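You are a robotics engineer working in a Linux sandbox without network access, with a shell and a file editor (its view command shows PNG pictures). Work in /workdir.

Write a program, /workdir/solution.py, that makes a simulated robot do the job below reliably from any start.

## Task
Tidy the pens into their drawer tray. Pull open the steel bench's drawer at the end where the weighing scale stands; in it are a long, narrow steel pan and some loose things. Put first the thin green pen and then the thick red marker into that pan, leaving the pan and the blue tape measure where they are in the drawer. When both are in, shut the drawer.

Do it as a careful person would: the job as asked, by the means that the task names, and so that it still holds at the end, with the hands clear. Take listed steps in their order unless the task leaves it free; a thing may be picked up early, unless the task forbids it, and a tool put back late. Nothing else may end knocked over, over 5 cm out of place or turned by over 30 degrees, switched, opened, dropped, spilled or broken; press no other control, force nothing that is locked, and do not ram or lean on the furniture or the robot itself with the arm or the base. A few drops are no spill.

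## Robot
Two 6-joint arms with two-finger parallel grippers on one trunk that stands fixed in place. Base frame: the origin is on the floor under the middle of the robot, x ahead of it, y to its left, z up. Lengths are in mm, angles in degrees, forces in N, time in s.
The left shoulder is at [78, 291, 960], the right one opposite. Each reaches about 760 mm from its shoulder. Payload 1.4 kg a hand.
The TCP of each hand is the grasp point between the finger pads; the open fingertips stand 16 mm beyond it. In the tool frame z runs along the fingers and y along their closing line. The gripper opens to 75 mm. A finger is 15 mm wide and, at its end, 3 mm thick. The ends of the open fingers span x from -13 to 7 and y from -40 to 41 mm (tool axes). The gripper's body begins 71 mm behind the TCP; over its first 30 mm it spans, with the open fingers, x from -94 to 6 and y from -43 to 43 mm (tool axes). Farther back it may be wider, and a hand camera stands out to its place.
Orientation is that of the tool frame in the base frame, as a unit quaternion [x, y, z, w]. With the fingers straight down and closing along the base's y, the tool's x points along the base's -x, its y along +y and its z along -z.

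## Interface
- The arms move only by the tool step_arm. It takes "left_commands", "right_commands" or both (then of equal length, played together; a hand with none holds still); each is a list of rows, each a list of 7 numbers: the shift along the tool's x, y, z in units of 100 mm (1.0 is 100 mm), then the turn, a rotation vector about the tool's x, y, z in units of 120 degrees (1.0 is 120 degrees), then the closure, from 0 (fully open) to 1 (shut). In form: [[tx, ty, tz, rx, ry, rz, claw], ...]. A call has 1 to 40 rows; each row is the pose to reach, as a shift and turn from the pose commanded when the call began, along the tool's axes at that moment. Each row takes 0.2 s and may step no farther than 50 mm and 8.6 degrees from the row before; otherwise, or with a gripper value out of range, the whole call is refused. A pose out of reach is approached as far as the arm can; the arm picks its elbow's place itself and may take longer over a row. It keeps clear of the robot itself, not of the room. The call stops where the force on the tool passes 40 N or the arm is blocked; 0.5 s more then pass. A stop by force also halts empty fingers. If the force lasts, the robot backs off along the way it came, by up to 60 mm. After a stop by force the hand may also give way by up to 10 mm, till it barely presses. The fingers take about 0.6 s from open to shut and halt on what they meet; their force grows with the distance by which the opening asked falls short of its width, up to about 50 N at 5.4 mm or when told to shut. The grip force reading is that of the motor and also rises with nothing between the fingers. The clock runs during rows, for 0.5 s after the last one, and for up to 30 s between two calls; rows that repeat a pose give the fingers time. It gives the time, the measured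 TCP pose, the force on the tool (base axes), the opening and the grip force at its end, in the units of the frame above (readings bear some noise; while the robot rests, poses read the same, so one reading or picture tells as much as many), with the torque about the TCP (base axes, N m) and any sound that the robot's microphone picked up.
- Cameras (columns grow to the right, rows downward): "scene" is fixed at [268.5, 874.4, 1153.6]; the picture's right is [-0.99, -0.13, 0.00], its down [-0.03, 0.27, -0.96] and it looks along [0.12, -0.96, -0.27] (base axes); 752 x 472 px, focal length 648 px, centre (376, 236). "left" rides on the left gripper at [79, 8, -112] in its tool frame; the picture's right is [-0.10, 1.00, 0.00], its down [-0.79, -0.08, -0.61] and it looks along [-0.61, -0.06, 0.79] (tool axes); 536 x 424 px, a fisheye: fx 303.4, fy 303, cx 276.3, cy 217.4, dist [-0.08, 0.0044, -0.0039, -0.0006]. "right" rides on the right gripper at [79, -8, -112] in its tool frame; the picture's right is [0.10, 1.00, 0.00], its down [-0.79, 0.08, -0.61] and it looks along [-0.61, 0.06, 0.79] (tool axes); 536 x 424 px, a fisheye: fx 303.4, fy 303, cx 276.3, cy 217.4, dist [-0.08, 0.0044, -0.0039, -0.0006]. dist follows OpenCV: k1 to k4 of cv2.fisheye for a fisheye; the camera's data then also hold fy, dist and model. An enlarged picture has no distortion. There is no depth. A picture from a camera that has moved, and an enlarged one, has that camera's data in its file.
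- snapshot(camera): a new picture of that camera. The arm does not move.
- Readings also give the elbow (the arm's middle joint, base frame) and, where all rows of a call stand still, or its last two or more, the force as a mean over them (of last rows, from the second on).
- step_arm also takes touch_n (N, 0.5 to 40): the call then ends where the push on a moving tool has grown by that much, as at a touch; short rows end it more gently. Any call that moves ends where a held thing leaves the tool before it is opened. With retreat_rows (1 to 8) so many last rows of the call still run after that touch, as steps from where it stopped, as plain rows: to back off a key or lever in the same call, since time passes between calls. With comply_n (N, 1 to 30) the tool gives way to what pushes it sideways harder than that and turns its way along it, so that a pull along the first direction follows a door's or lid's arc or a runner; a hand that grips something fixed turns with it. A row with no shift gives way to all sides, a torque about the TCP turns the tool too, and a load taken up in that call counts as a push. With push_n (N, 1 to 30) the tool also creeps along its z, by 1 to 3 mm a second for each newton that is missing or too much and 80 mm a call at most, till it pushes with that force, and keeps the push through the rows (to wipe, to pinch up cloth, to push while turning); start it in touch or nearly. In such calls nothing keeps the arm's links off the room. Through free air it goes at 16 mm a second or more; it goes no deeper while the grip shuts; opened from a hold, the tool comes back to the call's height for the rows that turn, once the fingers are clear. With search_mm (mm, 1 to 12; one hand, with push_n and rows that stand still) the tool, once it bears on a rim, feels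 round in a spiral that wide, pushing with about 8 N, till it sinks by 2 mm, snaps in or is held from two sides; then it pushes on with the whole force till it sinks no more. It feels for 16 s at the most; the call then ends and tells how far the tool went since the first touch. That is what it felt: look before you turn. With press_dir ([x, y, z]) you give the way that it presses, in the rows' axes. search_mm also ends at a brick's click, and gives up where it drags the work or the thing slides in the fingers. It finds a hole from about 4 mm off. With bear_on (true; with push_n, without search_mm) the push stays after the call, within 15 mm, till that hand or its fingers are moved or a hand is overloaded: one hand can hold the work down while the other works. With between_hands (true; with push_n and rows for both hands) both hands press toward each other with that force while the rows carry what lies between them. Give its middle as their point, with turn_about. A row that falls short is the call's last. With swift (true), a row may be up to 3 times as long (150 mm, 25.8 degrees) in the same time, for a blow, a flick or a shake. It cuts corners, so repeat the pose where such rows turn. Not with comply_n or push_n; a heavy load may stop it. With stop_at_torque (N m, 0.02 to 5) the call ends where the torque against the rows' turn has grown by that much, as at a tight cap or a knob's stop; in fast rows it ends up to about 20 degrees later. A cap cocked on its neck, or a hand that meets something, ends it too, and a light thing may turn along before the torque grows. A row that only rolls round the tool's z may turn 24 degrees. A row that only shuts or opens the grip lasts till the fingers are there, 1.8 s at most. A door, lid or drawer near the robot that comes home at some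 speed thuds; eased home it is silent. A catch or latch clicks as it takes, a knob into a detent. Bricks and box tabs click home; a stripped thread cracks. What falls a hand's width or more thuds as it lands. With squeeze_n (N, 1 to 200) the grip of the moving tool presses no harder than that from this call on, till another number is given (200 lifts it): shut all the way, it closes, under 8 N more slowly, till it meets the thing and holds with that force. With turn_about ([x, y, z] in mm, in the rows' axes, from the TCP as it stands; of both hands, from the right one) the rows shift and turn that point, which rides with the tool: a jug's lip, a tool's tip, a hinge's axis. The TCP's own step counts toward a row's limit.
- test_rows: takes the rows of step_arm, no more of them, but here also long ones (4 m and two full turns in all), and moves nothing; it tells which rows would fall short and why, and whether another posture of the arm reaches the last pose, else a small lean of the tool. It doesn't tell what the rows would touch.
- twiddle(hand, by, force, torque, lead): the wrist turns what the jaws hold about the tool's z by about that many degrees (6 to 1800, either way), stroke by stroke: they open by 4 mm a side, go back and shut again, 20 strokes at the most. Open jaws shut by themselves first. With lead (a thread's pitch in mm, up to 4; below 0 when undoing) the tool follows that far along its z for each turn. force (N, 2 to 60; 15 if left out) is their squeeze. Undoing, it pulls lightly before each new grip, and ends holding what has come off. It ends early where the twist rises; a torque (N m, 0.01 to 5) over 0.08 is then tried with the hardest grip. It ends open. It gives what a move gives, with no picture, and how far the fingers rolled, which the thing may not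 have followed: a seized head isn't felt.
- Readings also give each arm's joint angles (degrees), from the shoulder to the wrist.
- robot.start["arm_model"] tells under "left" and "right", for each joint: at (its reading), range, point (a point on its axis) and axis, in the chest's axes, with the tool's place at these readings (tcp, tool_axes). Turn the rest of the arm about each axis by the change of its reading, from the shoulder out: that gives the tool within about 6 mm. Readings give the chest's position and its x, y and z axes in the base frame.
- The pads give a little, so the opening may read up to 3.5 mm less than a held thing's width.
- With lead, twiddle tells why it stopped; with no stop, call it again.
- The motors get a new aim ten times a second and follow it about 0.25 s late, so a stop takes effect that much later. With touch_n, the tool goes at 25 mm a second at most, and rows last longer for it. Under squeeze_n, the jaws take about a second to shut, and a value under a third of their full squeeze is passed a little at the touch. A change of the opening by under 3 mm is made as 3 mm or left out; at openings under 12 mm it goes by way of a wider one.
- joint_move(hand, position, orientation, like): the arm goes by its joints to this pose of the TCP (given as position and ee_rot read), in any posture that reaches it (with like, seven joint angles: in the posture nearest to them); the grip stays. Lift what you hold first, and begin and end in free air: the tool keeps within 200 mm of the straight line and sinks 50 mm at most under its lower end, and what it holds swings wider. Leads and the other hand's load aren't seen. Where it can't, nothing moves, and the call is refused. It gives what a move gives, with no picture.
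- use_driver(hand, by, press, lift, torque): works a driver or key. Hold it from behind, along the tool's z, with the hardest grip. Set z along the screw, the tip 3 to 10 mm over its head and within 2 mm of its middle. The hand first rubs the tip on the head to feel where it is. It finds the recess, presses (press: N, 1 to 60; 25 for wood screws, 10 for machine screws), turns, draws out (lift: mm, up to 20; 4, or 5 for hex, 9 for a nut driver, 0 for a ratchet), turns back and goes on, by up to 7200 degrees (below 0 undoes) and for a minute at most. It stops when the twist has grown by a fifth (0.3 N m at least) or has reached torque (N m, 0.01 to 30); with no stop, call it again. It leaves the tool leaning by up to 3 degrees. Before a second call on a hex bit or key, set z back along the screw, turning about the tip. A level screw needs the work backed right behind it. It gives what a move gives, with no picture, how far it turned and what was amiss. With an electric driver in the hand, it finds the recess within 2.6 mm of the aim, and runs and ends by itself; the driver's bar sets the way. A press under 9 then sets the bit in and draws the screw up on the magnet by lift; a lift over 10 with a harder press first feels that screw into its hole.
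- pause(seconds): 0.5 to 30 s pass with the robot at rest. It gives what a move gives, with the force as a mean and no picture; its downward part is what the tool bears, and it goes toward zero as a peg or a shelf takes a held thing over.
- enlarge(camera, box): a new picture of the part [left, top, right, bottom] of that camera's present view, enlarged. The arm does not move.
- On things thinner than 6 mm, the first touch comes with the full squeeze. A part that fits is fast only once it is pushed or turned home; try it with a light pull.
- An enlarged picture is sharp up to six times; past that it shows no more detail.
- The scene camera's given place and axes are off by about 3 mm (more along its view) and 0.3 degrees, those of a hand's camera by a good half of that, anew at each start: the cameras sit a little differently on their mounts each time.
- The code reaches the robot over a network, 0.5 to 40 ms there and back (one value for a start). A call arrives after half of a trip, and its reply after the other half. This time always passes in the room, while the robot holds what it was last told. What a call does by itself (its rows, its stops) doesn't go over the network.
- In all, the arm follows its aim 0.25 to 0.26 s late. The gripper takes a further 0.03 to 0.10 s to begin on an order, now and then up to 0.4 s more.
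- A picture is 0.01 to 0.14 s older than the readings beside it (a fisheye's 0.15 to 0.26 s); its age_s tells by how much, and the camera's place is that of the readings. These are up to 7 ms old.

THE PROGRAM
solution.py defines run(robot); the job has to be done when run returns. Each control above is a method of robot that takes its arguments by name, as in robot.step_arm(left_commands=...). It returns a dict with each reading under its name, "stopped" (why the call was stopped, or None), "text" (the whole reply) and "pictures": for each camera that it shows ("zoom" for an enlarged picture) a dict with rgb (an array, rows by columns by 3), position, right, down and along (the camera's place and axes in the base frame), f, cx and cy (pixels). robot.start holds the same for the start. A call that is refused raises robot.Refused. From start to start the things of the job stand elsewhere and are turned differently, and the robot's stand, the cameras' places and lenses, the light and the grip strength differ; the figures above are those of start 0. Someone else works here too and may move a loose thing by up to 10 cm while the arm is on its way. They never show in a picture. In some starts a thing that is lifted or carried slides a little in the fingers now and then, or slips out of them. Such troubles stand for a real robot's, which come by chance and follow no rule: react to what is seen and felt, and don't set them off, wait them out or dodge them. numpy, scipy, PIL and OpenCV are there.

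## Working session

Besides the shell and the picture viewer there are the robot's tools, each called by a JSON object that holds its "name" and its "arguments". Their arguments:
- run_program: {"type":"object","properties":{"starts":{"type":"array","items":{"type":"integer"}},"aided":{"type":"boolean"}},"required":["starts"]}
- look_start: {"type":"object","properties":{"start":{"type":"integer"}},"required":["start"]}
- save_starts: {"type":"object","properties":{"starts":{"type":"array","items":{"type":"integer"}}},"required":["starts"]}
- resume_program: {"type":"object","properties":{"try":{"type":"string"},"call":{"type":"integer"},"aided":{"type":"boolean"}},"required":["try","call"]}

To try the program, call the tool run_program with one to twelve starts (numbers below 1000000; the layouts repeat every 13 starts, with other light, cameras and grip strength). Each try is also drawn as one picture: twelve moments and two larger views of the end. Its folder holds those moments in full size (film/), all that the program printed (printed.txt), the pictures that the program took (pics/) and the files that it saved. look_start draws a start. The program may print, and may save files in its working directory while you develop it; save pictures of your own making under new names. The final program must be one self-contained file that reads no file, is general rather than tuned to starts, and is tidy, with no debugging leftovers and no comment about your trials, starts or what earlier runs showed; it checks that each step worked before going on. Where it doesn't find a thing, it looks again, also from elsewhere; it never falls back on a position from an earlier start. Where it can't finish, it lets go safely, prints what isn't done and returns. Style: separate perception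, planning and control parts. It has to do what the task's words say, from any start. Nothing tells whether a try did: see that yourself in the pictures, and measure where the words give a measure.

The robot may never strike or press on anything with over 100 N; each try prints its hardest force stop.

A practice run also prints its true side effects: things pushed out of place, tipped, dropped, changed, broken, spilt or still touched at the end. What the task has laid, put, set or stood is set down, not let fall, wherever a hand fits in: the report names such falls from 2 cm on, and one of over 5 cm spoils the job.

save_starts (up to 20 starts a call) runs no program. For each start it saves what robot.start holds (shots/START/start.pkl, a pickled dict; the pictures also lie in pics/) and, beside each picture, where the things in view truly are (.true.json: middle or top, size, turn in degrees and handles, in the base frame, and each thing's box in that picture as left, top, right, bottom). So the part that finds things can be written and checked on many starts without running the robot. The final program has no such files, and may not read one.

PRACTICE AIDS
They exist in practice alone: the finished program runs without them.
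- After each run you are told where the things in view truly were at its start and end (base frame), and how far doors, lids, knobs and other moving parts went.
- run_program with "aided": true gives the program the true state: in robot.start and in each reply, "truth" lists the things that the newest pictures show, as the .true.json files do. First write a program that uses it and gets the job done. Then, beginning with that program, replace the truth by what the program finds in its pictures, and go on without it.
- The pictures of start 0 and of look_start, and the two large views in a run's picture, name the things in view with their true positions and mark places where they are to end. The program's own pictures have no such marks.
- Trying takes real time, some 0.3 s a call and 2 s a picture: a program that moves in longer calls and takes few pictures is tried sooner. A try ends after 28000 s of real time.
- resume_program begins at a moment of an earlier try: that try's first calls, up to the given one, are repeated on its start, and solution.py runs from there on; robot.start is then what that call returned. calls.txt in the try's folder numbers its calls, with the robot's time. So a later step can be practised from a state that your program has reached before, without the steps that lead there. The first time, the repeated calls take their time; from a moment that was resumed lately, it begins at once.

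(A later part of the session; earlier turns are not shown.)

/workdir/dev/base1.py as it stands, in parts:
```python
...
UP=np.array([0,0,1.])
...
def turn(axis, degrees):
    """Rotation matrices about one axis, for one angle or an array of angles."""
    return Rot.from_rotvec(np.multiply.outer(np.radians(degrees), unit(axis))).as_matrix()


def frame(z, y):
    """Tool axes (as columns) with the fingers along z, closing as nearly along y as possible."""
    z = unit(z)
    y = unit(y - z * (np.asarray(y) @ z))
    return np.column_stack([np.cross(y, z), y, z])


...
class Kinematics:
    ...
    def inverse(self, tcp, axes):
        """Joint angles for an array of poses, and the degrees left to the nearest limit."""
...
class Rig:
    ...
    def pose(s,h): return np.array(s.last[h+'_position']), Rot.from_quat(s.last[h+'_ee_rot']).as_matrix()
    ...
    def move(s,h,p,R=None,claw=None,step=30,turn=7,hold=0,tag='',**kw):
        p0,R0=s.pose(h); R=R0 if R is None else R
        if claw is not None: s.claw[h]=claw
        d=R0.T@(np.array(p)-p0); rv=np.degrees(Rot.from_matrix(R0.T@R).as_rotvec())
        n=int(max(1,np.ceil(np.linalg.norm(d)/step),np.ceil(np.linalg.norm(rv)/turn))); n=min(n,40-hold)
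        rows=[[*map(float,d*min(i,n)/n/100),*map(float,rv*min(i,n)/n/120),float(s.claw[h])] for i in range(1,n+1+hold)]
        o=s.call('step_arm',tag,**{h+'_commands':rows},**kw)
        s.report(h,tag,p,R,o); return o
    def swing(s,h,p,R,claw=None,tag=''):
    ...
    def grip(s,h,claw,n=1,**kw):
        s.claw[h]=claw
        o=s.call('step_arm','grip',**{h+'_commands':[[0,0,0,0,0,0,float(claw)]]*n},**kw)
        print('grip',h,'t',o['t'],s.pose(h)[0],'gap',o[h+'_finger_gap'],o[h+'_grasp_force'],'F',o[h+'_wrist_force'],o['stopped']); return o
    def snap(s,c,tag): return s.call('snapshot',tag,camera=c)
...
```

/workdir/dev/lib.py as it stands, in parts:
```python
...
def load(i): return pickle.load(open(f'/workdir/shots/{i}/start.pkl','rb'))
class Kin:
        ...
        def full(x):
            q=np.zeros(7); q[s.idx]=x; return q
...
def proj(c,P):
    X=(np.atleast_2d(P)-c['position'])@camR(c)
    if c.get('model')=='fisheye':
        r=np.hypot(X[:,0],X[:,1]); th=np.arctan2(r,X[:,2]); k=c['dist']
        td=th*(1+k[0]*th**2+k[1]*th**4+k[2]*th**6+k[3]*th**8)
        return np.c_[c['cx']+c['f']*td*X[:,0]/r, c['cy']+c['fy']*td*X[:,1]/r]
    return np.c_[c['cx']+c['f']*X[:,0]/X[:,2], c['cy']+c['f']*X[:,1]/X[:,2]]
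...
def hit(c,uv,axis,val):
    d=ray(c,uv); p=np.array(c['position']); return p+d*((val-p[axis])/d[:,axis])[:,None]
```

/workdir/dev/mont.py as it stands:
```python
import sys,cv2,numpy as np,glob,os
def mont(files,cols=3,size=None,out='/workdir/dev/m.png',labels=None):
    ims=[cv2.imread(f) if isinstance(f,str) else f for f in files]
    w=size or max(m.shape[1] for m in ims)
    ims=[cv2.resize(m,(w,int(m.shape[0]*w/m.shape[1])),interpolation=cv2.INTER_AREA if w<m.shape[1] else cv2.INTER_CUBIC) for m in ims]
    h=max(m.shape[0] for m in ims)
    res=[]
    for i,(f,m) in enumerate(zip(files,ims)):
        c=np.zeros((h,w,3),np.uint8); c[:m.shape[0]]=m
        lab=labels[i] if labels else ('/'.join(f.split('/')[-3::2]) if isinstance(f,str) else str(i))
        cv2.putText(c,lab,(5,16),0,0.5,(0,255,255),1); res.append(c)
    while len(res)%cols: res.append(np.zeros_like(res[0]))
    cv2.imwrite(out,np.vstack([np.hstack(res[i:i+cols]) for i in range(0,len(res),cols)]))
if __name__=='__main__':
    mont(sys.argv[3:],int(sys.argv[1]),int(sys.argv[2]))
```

View /workdir/dev/m.png

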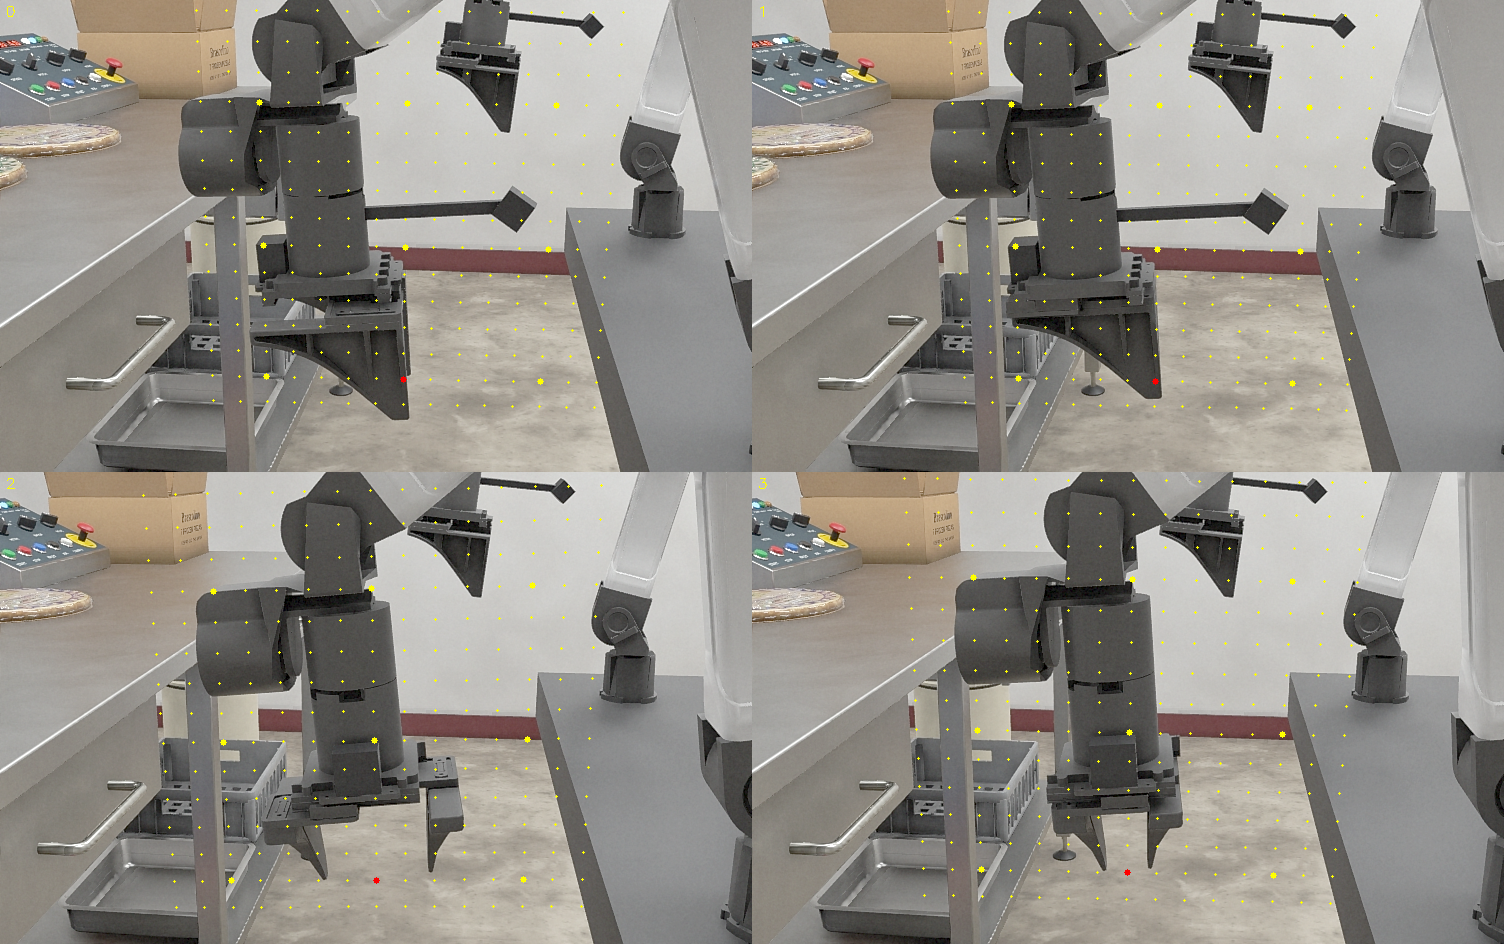

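```bash
cd /workdir; python3 - <<'EOF'
import sys; sys.path.insert(0,'dev')
from lib import *
from mont import mont
L=pickle.load(open('runs/006_start0/log.pkl','rb'))
ims=[];last=None
for n,o in L:
    if 'left_position' in o: last=o
    if n.startswith('enlarge:hand'):
        c=o['pictures']['zoom']; im=c['rgb'][:,:,::-1].copy()
        im=cv2.resize((255*(im/255.)**0.5).astype(np.uint8),None,fx=3,fy=3,interpolation=cv2.INTER_CUBIC)
        p=np.array(last['left_position']); R=Rot.from_quat(last['left_ee_rot']).as_matrix()
        side='hand0' in n
        for a in range(-100,101,10):
            for z in range(-140,21,10):
                uv=proj(c,p+R@([a,0,z] if side else [-90 if 'hand90' in n else 0,a,z]))[0]*3+1
                cv2.circle(im,tuple(uv.round().astype(int)),4 if (a%50==0 and z%50==0) else 1,(0,255,255) if a or z else (0,0,255),-1)
        ims.append(im[550:1350,650:1650])
mont([ims[1],ims[2],ims[3],ims[4]],2)
ims=[(255*(o['pictures']['zoom']['rgb'][:,:,::-1]/255.)**0.7).astype(np.uint8) for n,o in L if n.startswith('enlarge') and 'hand' not in n]
mont(ims[1:],2,size=1000,out='dev/m2.png')
EOF
```

```text
(no output)
```

View /workdir/dev/m.png

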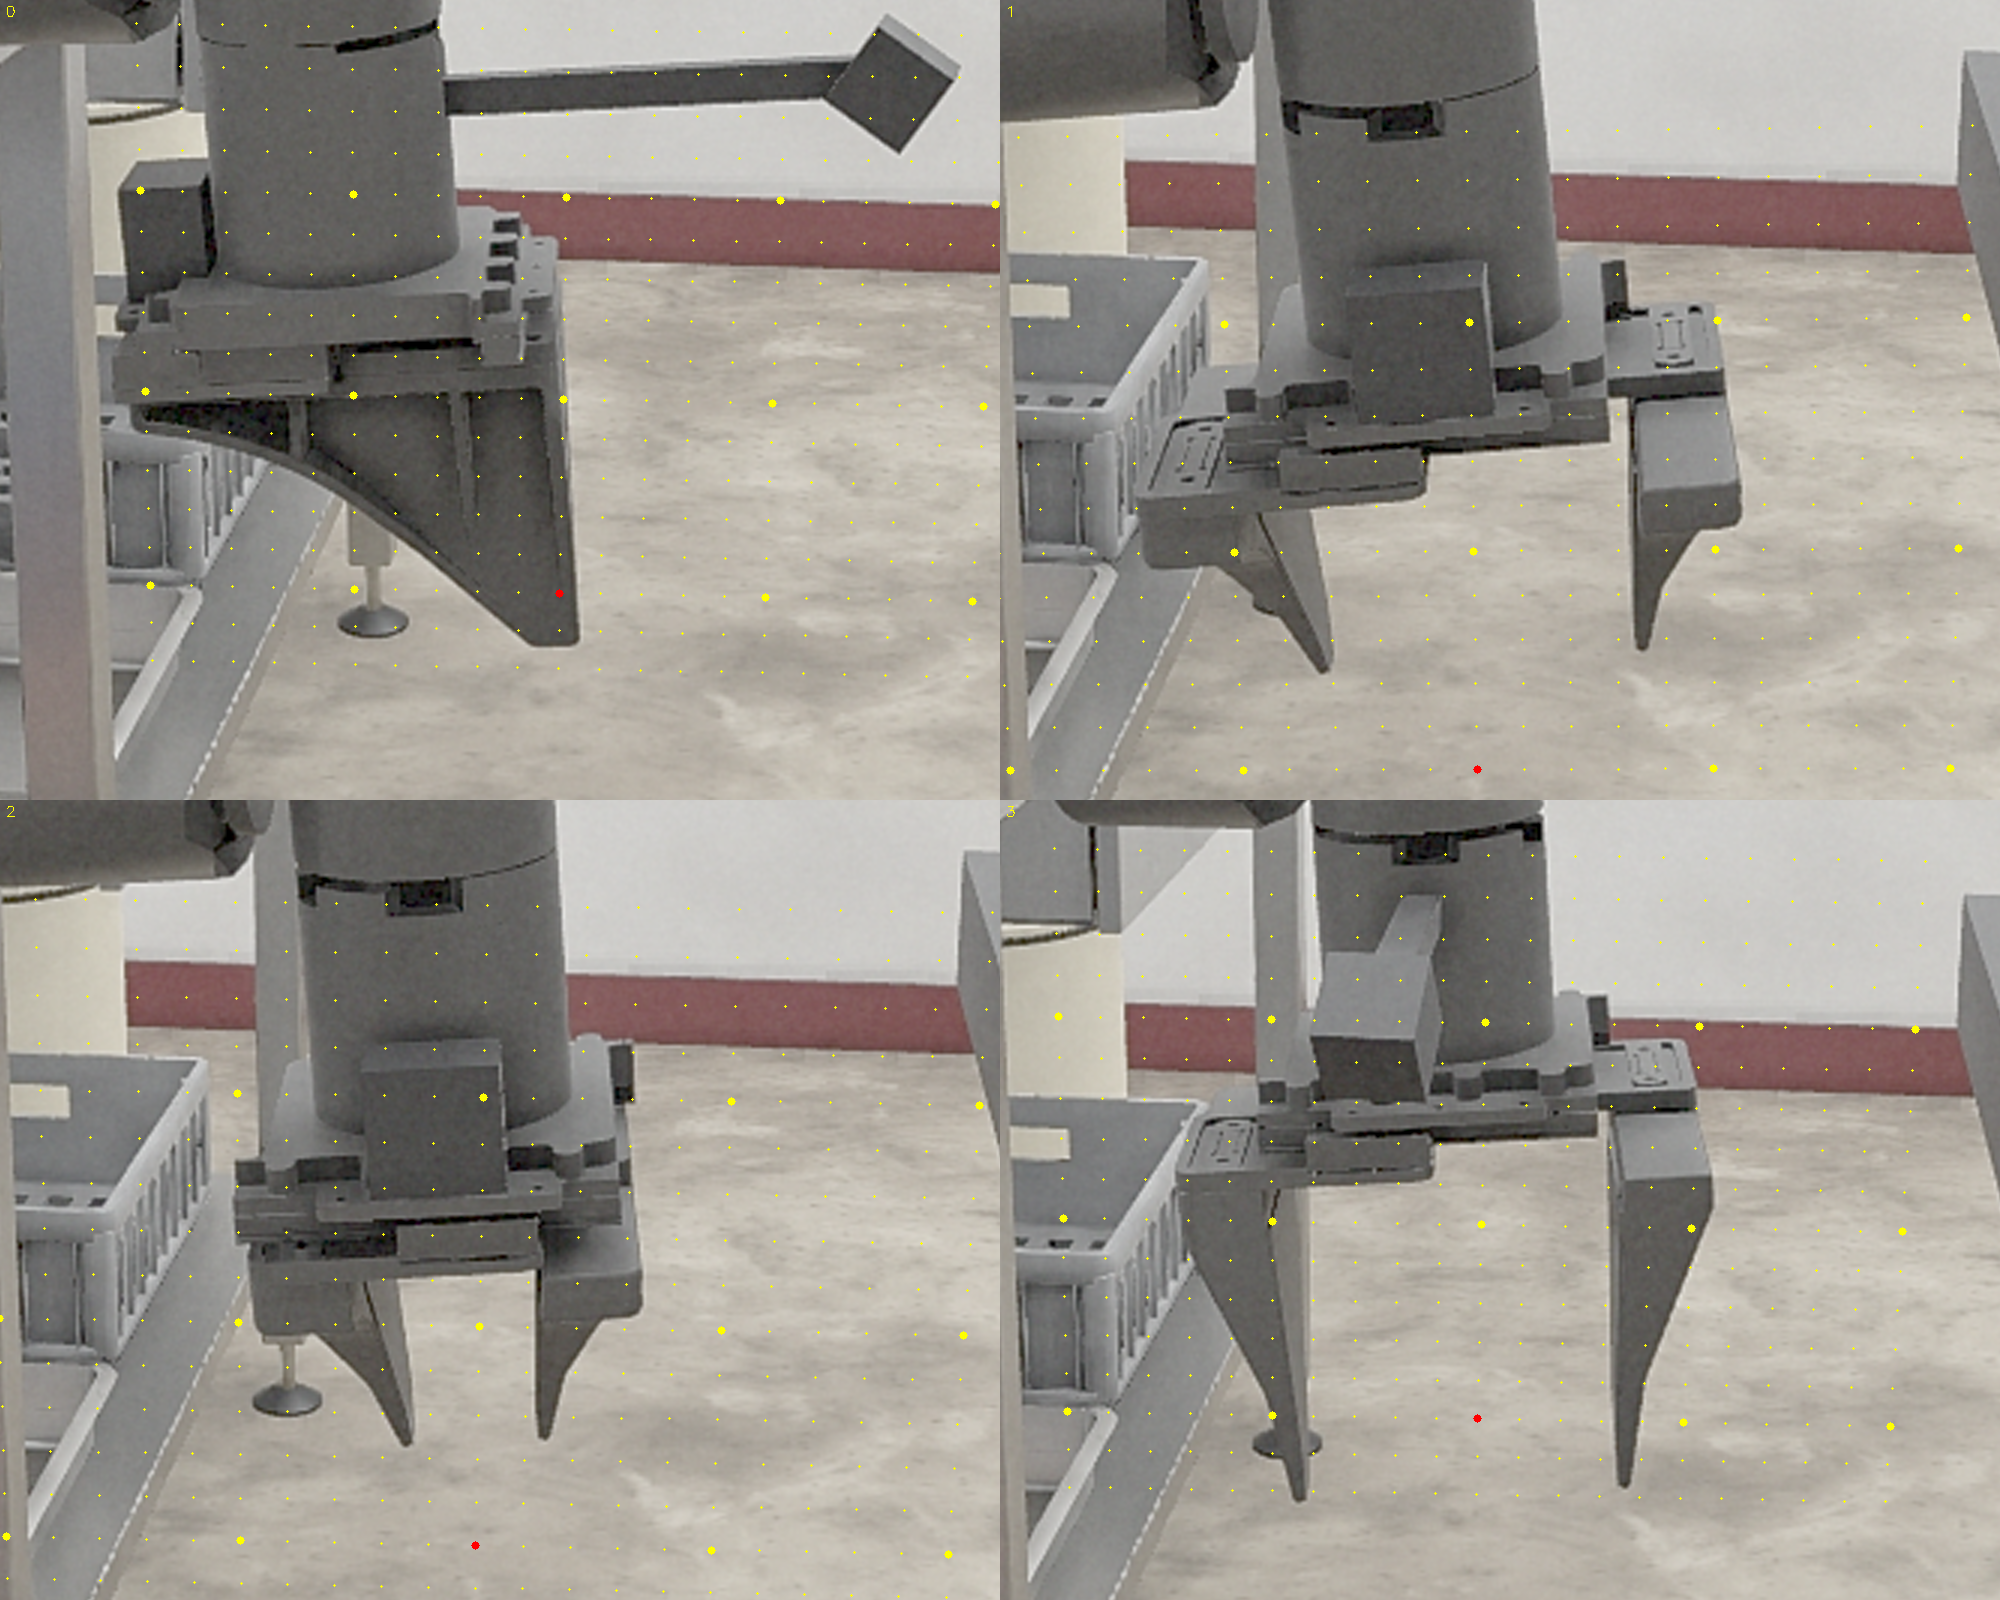

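View /workdir/dev/m2.png

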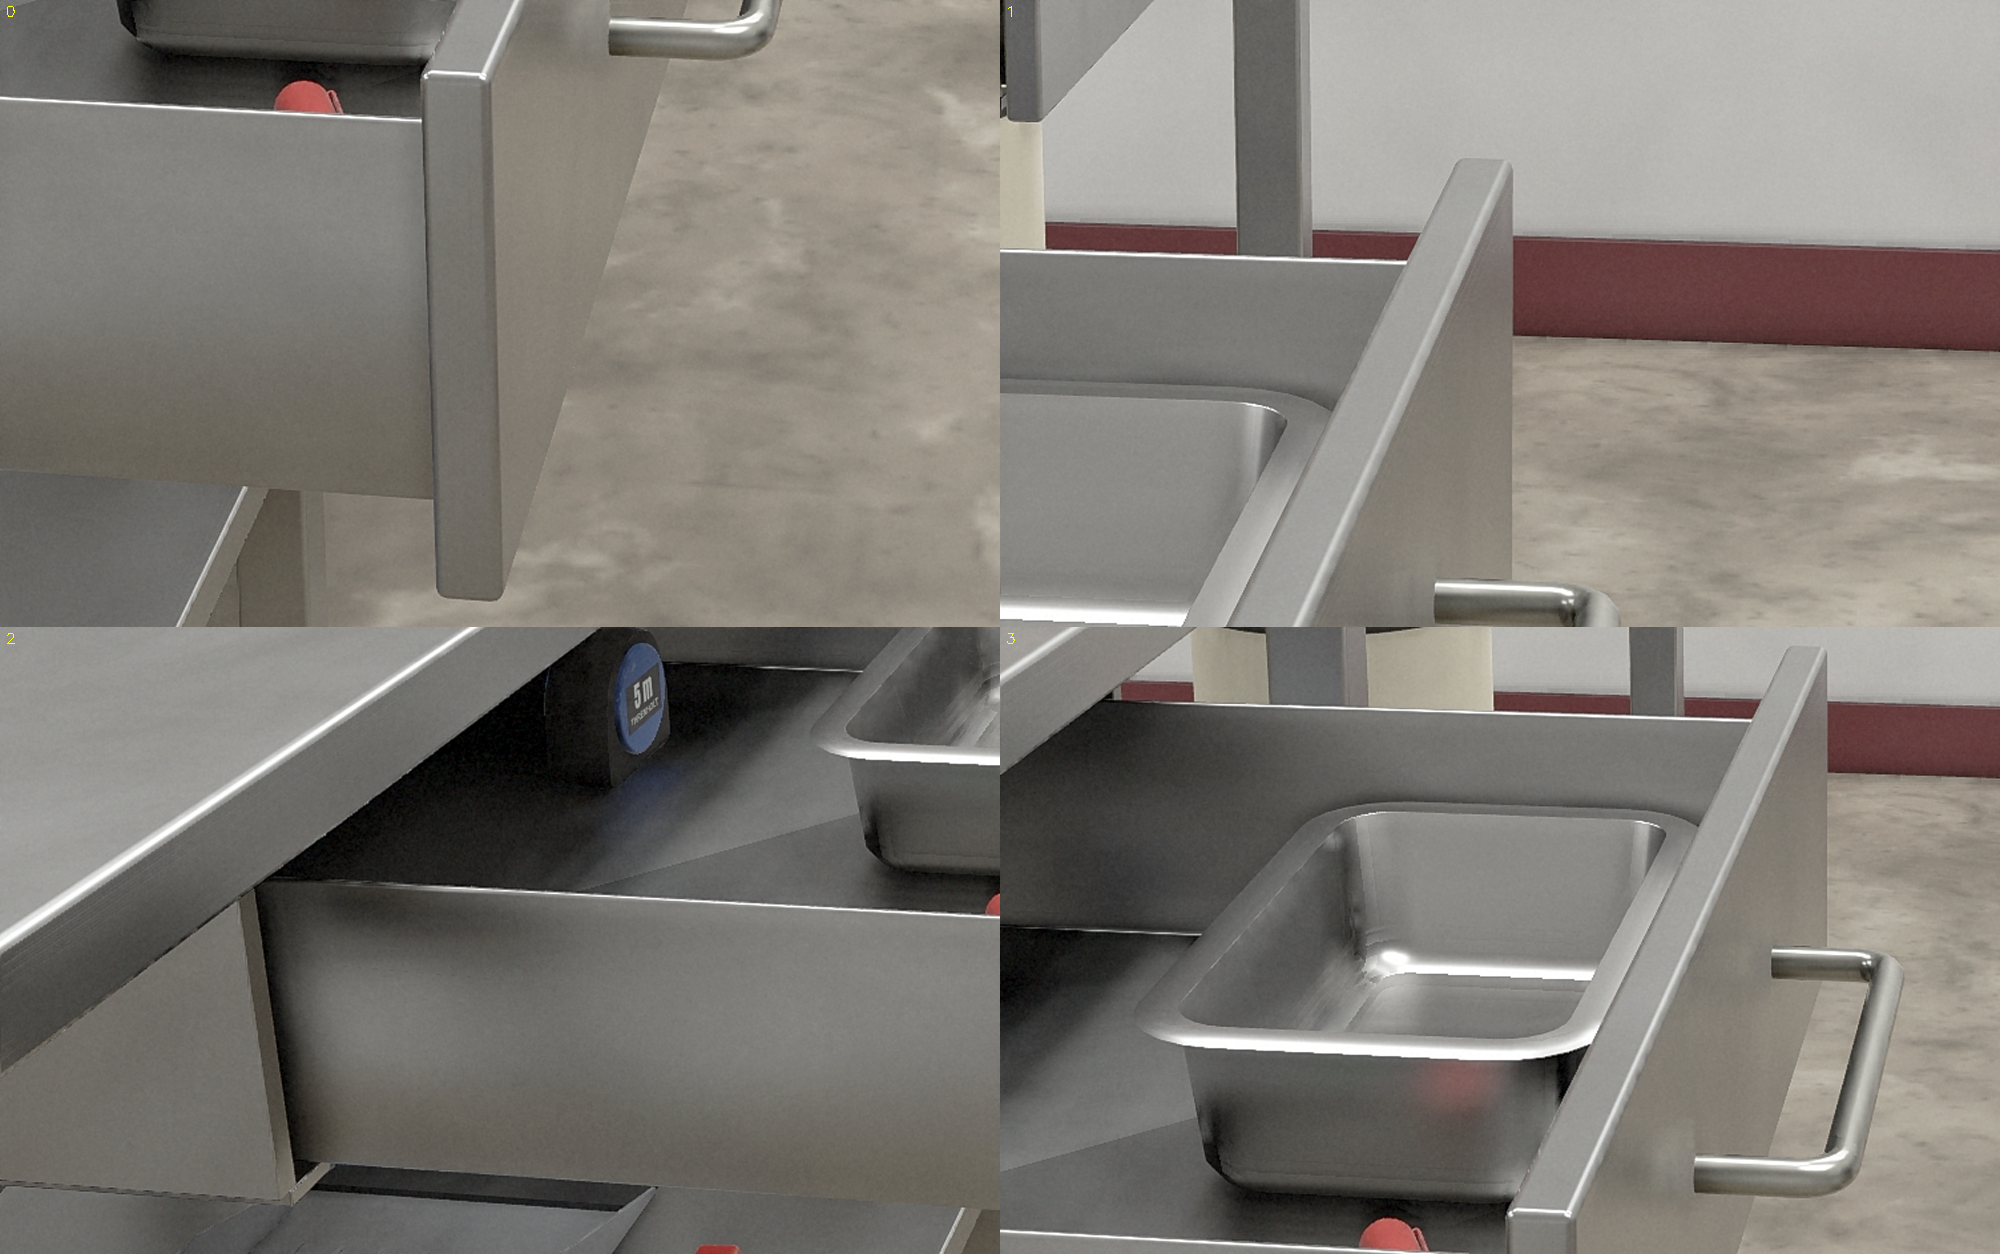

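```bash
cd /workdir; python3 - <<'EOF'
import sys; sys.path.insert(0,'dev')
from lib import *
L=pickle.load(open('runs/006_start0/log.pkl','rb'))
Z={n.split(':')[1]:o['pictures']['zoom'] for n,o in L if n.startswith('enlarge')}
H=np.array([349.9,0,0]); k=.752
def P(n,uv,ax,val): return hit(Z[n],np.array(uv)*k,ax,val)-H
print('near front', P('corner',[(424,74),(490,75),(437,596),(504,598)],1,265))
print('far front', P('farcorner',[(456,159),(512,161)],1,-265))
for y in (245,250): print('near wall',y, P('corner',[(0,97),(420,119),(420,497)],1,y), P('farcorner',[(0,250),(405,262)],1,-y), P('pan',[(0,927-627),(195,934-627)],1,-y))
print('handle',P('pan',[(772,963-627),(888,968-627),(695,1174-627),(845,1172-627)],2,790))
print('rim',P('pan',[(137,1015-627),(330,1053-627),(500,1060-627),(450,804-627),(220,905-627),(330,1036-627),(450,813-627),(260,905-627)],2,800))
print('bench',P('rear',[(5,948-627),(480,630-627)],2,900),P('rear',[(5,1070-627),(590,635-627)],2,862))
print('rear',P('rear',[(240,897-627),(278,1199-627),(0,1186-627)],1,262))
EOF
cat > dev/ov.py <<'EOF'
import sys; sys.path.insert(0,'/workdir/dev')
from lib import *
from mont import mont
def seg(a,b,n=30): return np.linspace(a,b,n)
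def rrect(hx,hy,r,z):
    pts=[]
    for (sx,sy,a0) in ((1,1,0),(-1,1,90),(-1,-1,180),(1,-1,270)):
        a=np.radians(np.linspace(a0,a0+90,6)); pts.append(np.c_[sx*(hx-r)+r*np.cos(a),sy*(hy-r)+r*np.sin(a),np.full(6,z)])
    p=np.vstack(pts+[pts[0][:1]]); return np.vstack([np.linspace(a,b,6) for a,b in zip(p,p[1:])])
def model(truth):
    T={t['name']:t for t in truth}; d=T['tool drawer']; H=np.array(d['handles'][0])*[1,1,0]; o=d['now']
    E=[seg([40,-265,857],[40,265,857]),seg([56,-265,857],[56,265,857]),seg([40,-265,721],[40,265,721]),seg([40,265,721],[40,265,857]),seg([40,-265,721],[40,-265,857]),
       seg([0,-90,790],[0,90,790]),seg([0,90,790],[40,90,790]),seg([0,-90,790],[40,-90,790]),seg([14+o,-500,900],[14+o,500,900])]
    if o>50:
        for s in (1,-1): E+=[seg([56,s*248,838],[40+o,s*248,838]),seg([56,s*248,735],[40+o,s*248,735])]
    E=[e+H for e in E]
    for n,t in T.items():
        if 'yaw' in t:
            R=Rot.from_euler('z',t['yaw'],degrees=True).as_matrix(); c=np.array(t['centre'])
            if 'pan' in n: E+=[rrect(132.5,81,30,33)@R.T+c]
            else: E.append(seg([-t['size'][0]/2,0,0],[t['size'][0]/2,0,0])@R.T+c)
    return E
def draw(c,E,col=(0,255,255),im=None):
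    im=c['rgb'][:,:,::-1].copy() if im is None else im
    for e in E: cv2.polylines(im,[(proj(c,e)*16).astype(np.int32)],False,col,1,cv2.LINE_AA,4)
    return im
if __name__=='__main__':
    ims=[];lab=[]
    for r in sys.argv[1:]:
        for n,o in pickle.load(open(f'runs/{r}/log.pkl','rb')):
            if n.startswith('snapshot') and n[-1] in '02':
                c=list(o['pictures'].values())[0]; ims.append(draw(c,model(o['truth']))); lab.append(r+n[8:])
    mont(ims,4,size=500,labels=lab)
EOF
python3 dev/ov.py 005_start1 005_start2
```

```text
near front [[ 60.78 265.   860.  ]
 [ 45.1  265.   860.7 ]
 [ 61.06 265.   719.8 ]
 [ 44.26 265.   720.74]]
far front [[  62.47 -265.    863.19]
 [  46.07 -265.    863.12]]
near wall 245 [[172.52 245.   837.7 ]
 [ 66.74 245.   838.41]
 [ 69.42 245.   733.94]] [[ 194.15 -245.    836.52]
 [  74.74 -245.    837.17]] [[ 398.53 -245.    733.72]
 [ 312.36 -245.    734.55]]
near wall 250 [[170.5  250.   840.21]
 [ 65.56 250.   840.91]
 [ 68.22 250.   737.27]] [[ 195.38 -250.    835.1 ]
 [  75.44 -250.    835.76]] [[ 400.68 -250.    731.84]
 [ 314.12 -250.    732.67]]
handle [[ 46.12 -93.92 790.  ]
 [  4.56 -94.18 790.  ]
 [ 45.46  86.93 790.  ]
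 [  1.32  79.79 790.  ]]
rim [[ 244.7     8.46  800.  ]
 [ 172.2    32.47  800.  ]
 [ 116.95   31.22  800.  ]
 [ 197.4  -234.49  800.  ]
 [ 251.76 -101.6   800.  ]
 [ 176.21   18.33  800.  ]
 [ 194.51 -222.51  800.  ]
 [ 237.18 -103.49  800.  ]]
bench [[299.92 416.37 900.  ]
 [300.1  173.87 900.  ]] [[311.37 409.54 862.  ]
 [311.09  69.1  862.  ]]
rear [[342.92 262.   837.96]
 [344.33 262.   728.27]
 [445.38 262.   724.93]]
```

View /workdir/dev/m.png

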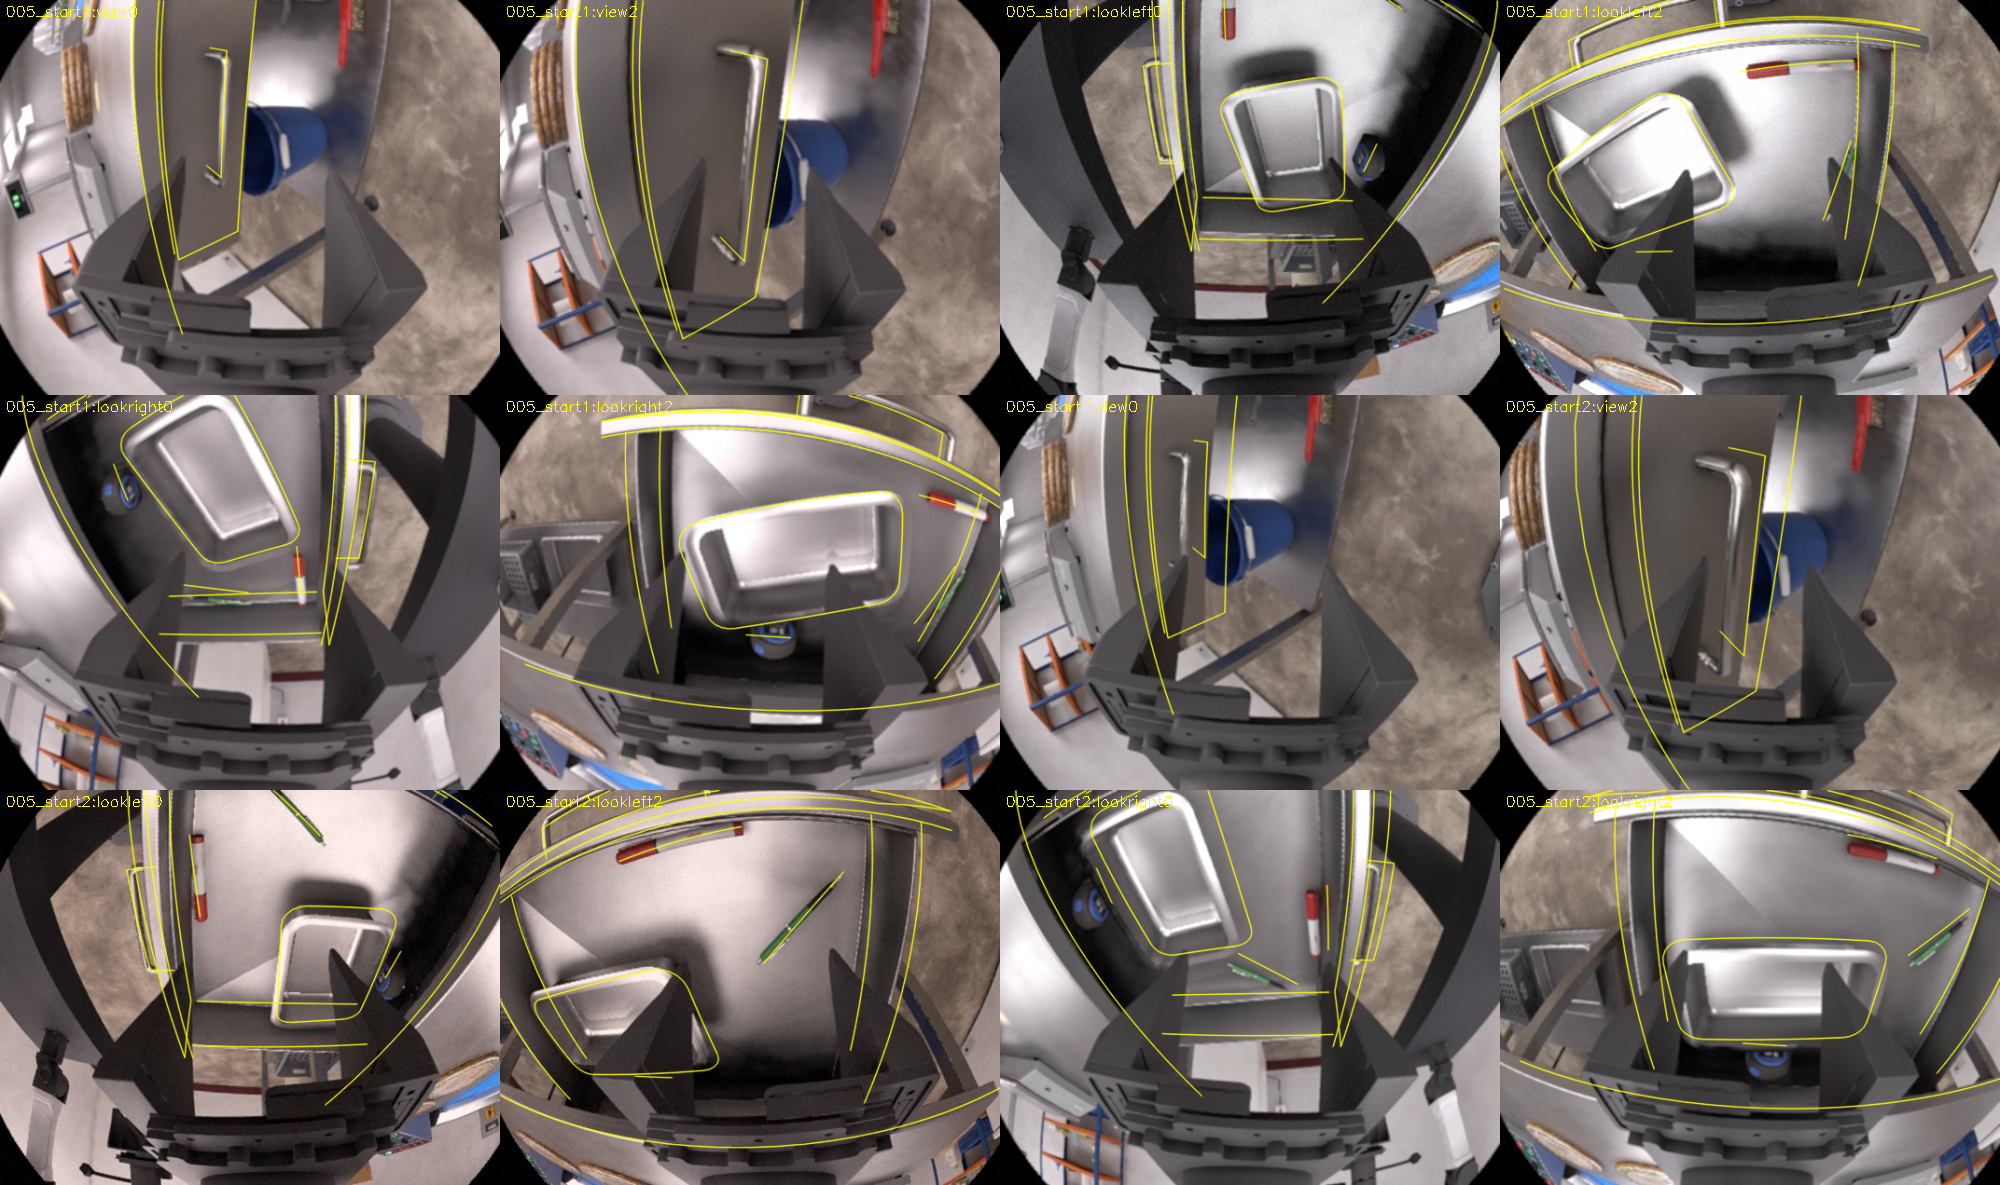

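```bash
cd /workdir; cat > dev/e2.py <<'EOF'
def pull(g,dist):
    p0=g.pose('right')[0]
    o=g.move('right',p0+[-dist,0,0],step=10,tag='pull')
    p1=g.pose('right')[0]
    lag=(p1-(p0+[-dist,0,0])) if not any('out of reach' in k for k in o) else np.array([18,0,0])
    g.move('right',p1+lag,step=8,tag='unload')
    return g.pose('right')[0]
def go(robot):
    g=Rig(robot); g.report=lambda *a:None
    H=np.array([t for t in robot.start['truth'] if t['name']=='tool drawer'][0]['handles'][0])
    DOWN=frame([0,0,-1],[0,1,0])
    def HR(t): t=np.radians(t); return frame([np.cos(t),0,-np.sin(t)],[-np.sin(t),0,-np.cos(t)])
    R=HR(40)
    G=H+[0,-40,0]
    g.swing('left',[280,330,1000],DOWN,tag='aside')
    g.swing('right',[430,-100,900],R,tag='view0'); g.snap('right','view0')
    g.move('right',G-R[:,2]*150,R,tag='view1'); g.snap('right','view1')
    g.move('right',G-R[:,2]*60,R,claw=0.3,tag='pre'); g.snap('right','view2')
    g.move('right',G,R,step=10,tag='at'); g.snap('right','view3')
    g.grip('right',1)
    p=pull(g,240)
    g.grip('right',0.5)
    R=HR(70)
    g.move('right',p,R,tag='repitch'); g.snap('right','view4')
    g.grip('right',1)
    pull(g,g.pose('right')[0][0]-(H[0]-378))
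    g.grip('right',0.5)
    g.snap('right','view5')
    g.move('right',g.pose('right')[0]-R[:,2]*30,tag='off')
    g.move('right',g.pose('right')[0]+[0,0,100],tag='off')
    g.swing('right',[250,-330,1000],DOWN,claw=0,tag='away')
    o=g.snap('scene','open')
    F=[t for t in o['truth'] if t['name']=='tool drawer'][0]['handles'][0][0]+58
    for h,sg in (('left',1),('right',-1)):
      for i,(yaw,tilt,cam) in enumerate(((-80,0,[F+110,H[1]+sg*230,1110]),(-35,0,[F+40,H[1]+sg*200,1100]),(0,0,[F+10,H[1]+sg*130,1080]),(70,-10,[F+80,H[1]+sg*20,1080]))):
        Rv=turn(UP,yaw*sg)@turn([0,1,0],-tilt)@DOWN
        p=np.array(cam)-Rv@[79,8*sg,-112]
        while g.kin[h].inverse(p,Rv)[1][0]<3 and p[2]>900: p[2]-=5
        g.swing(h,p,Rv,claw=i%2,tag='look'); g.snap(h,f'look{h}{i}')
      g.swing(h,[250,330*sg,1000],DOWN,tag='away')
EOF
cat dev/base1.py dev/e2.py > solution.py
```

```text
(no output)
```

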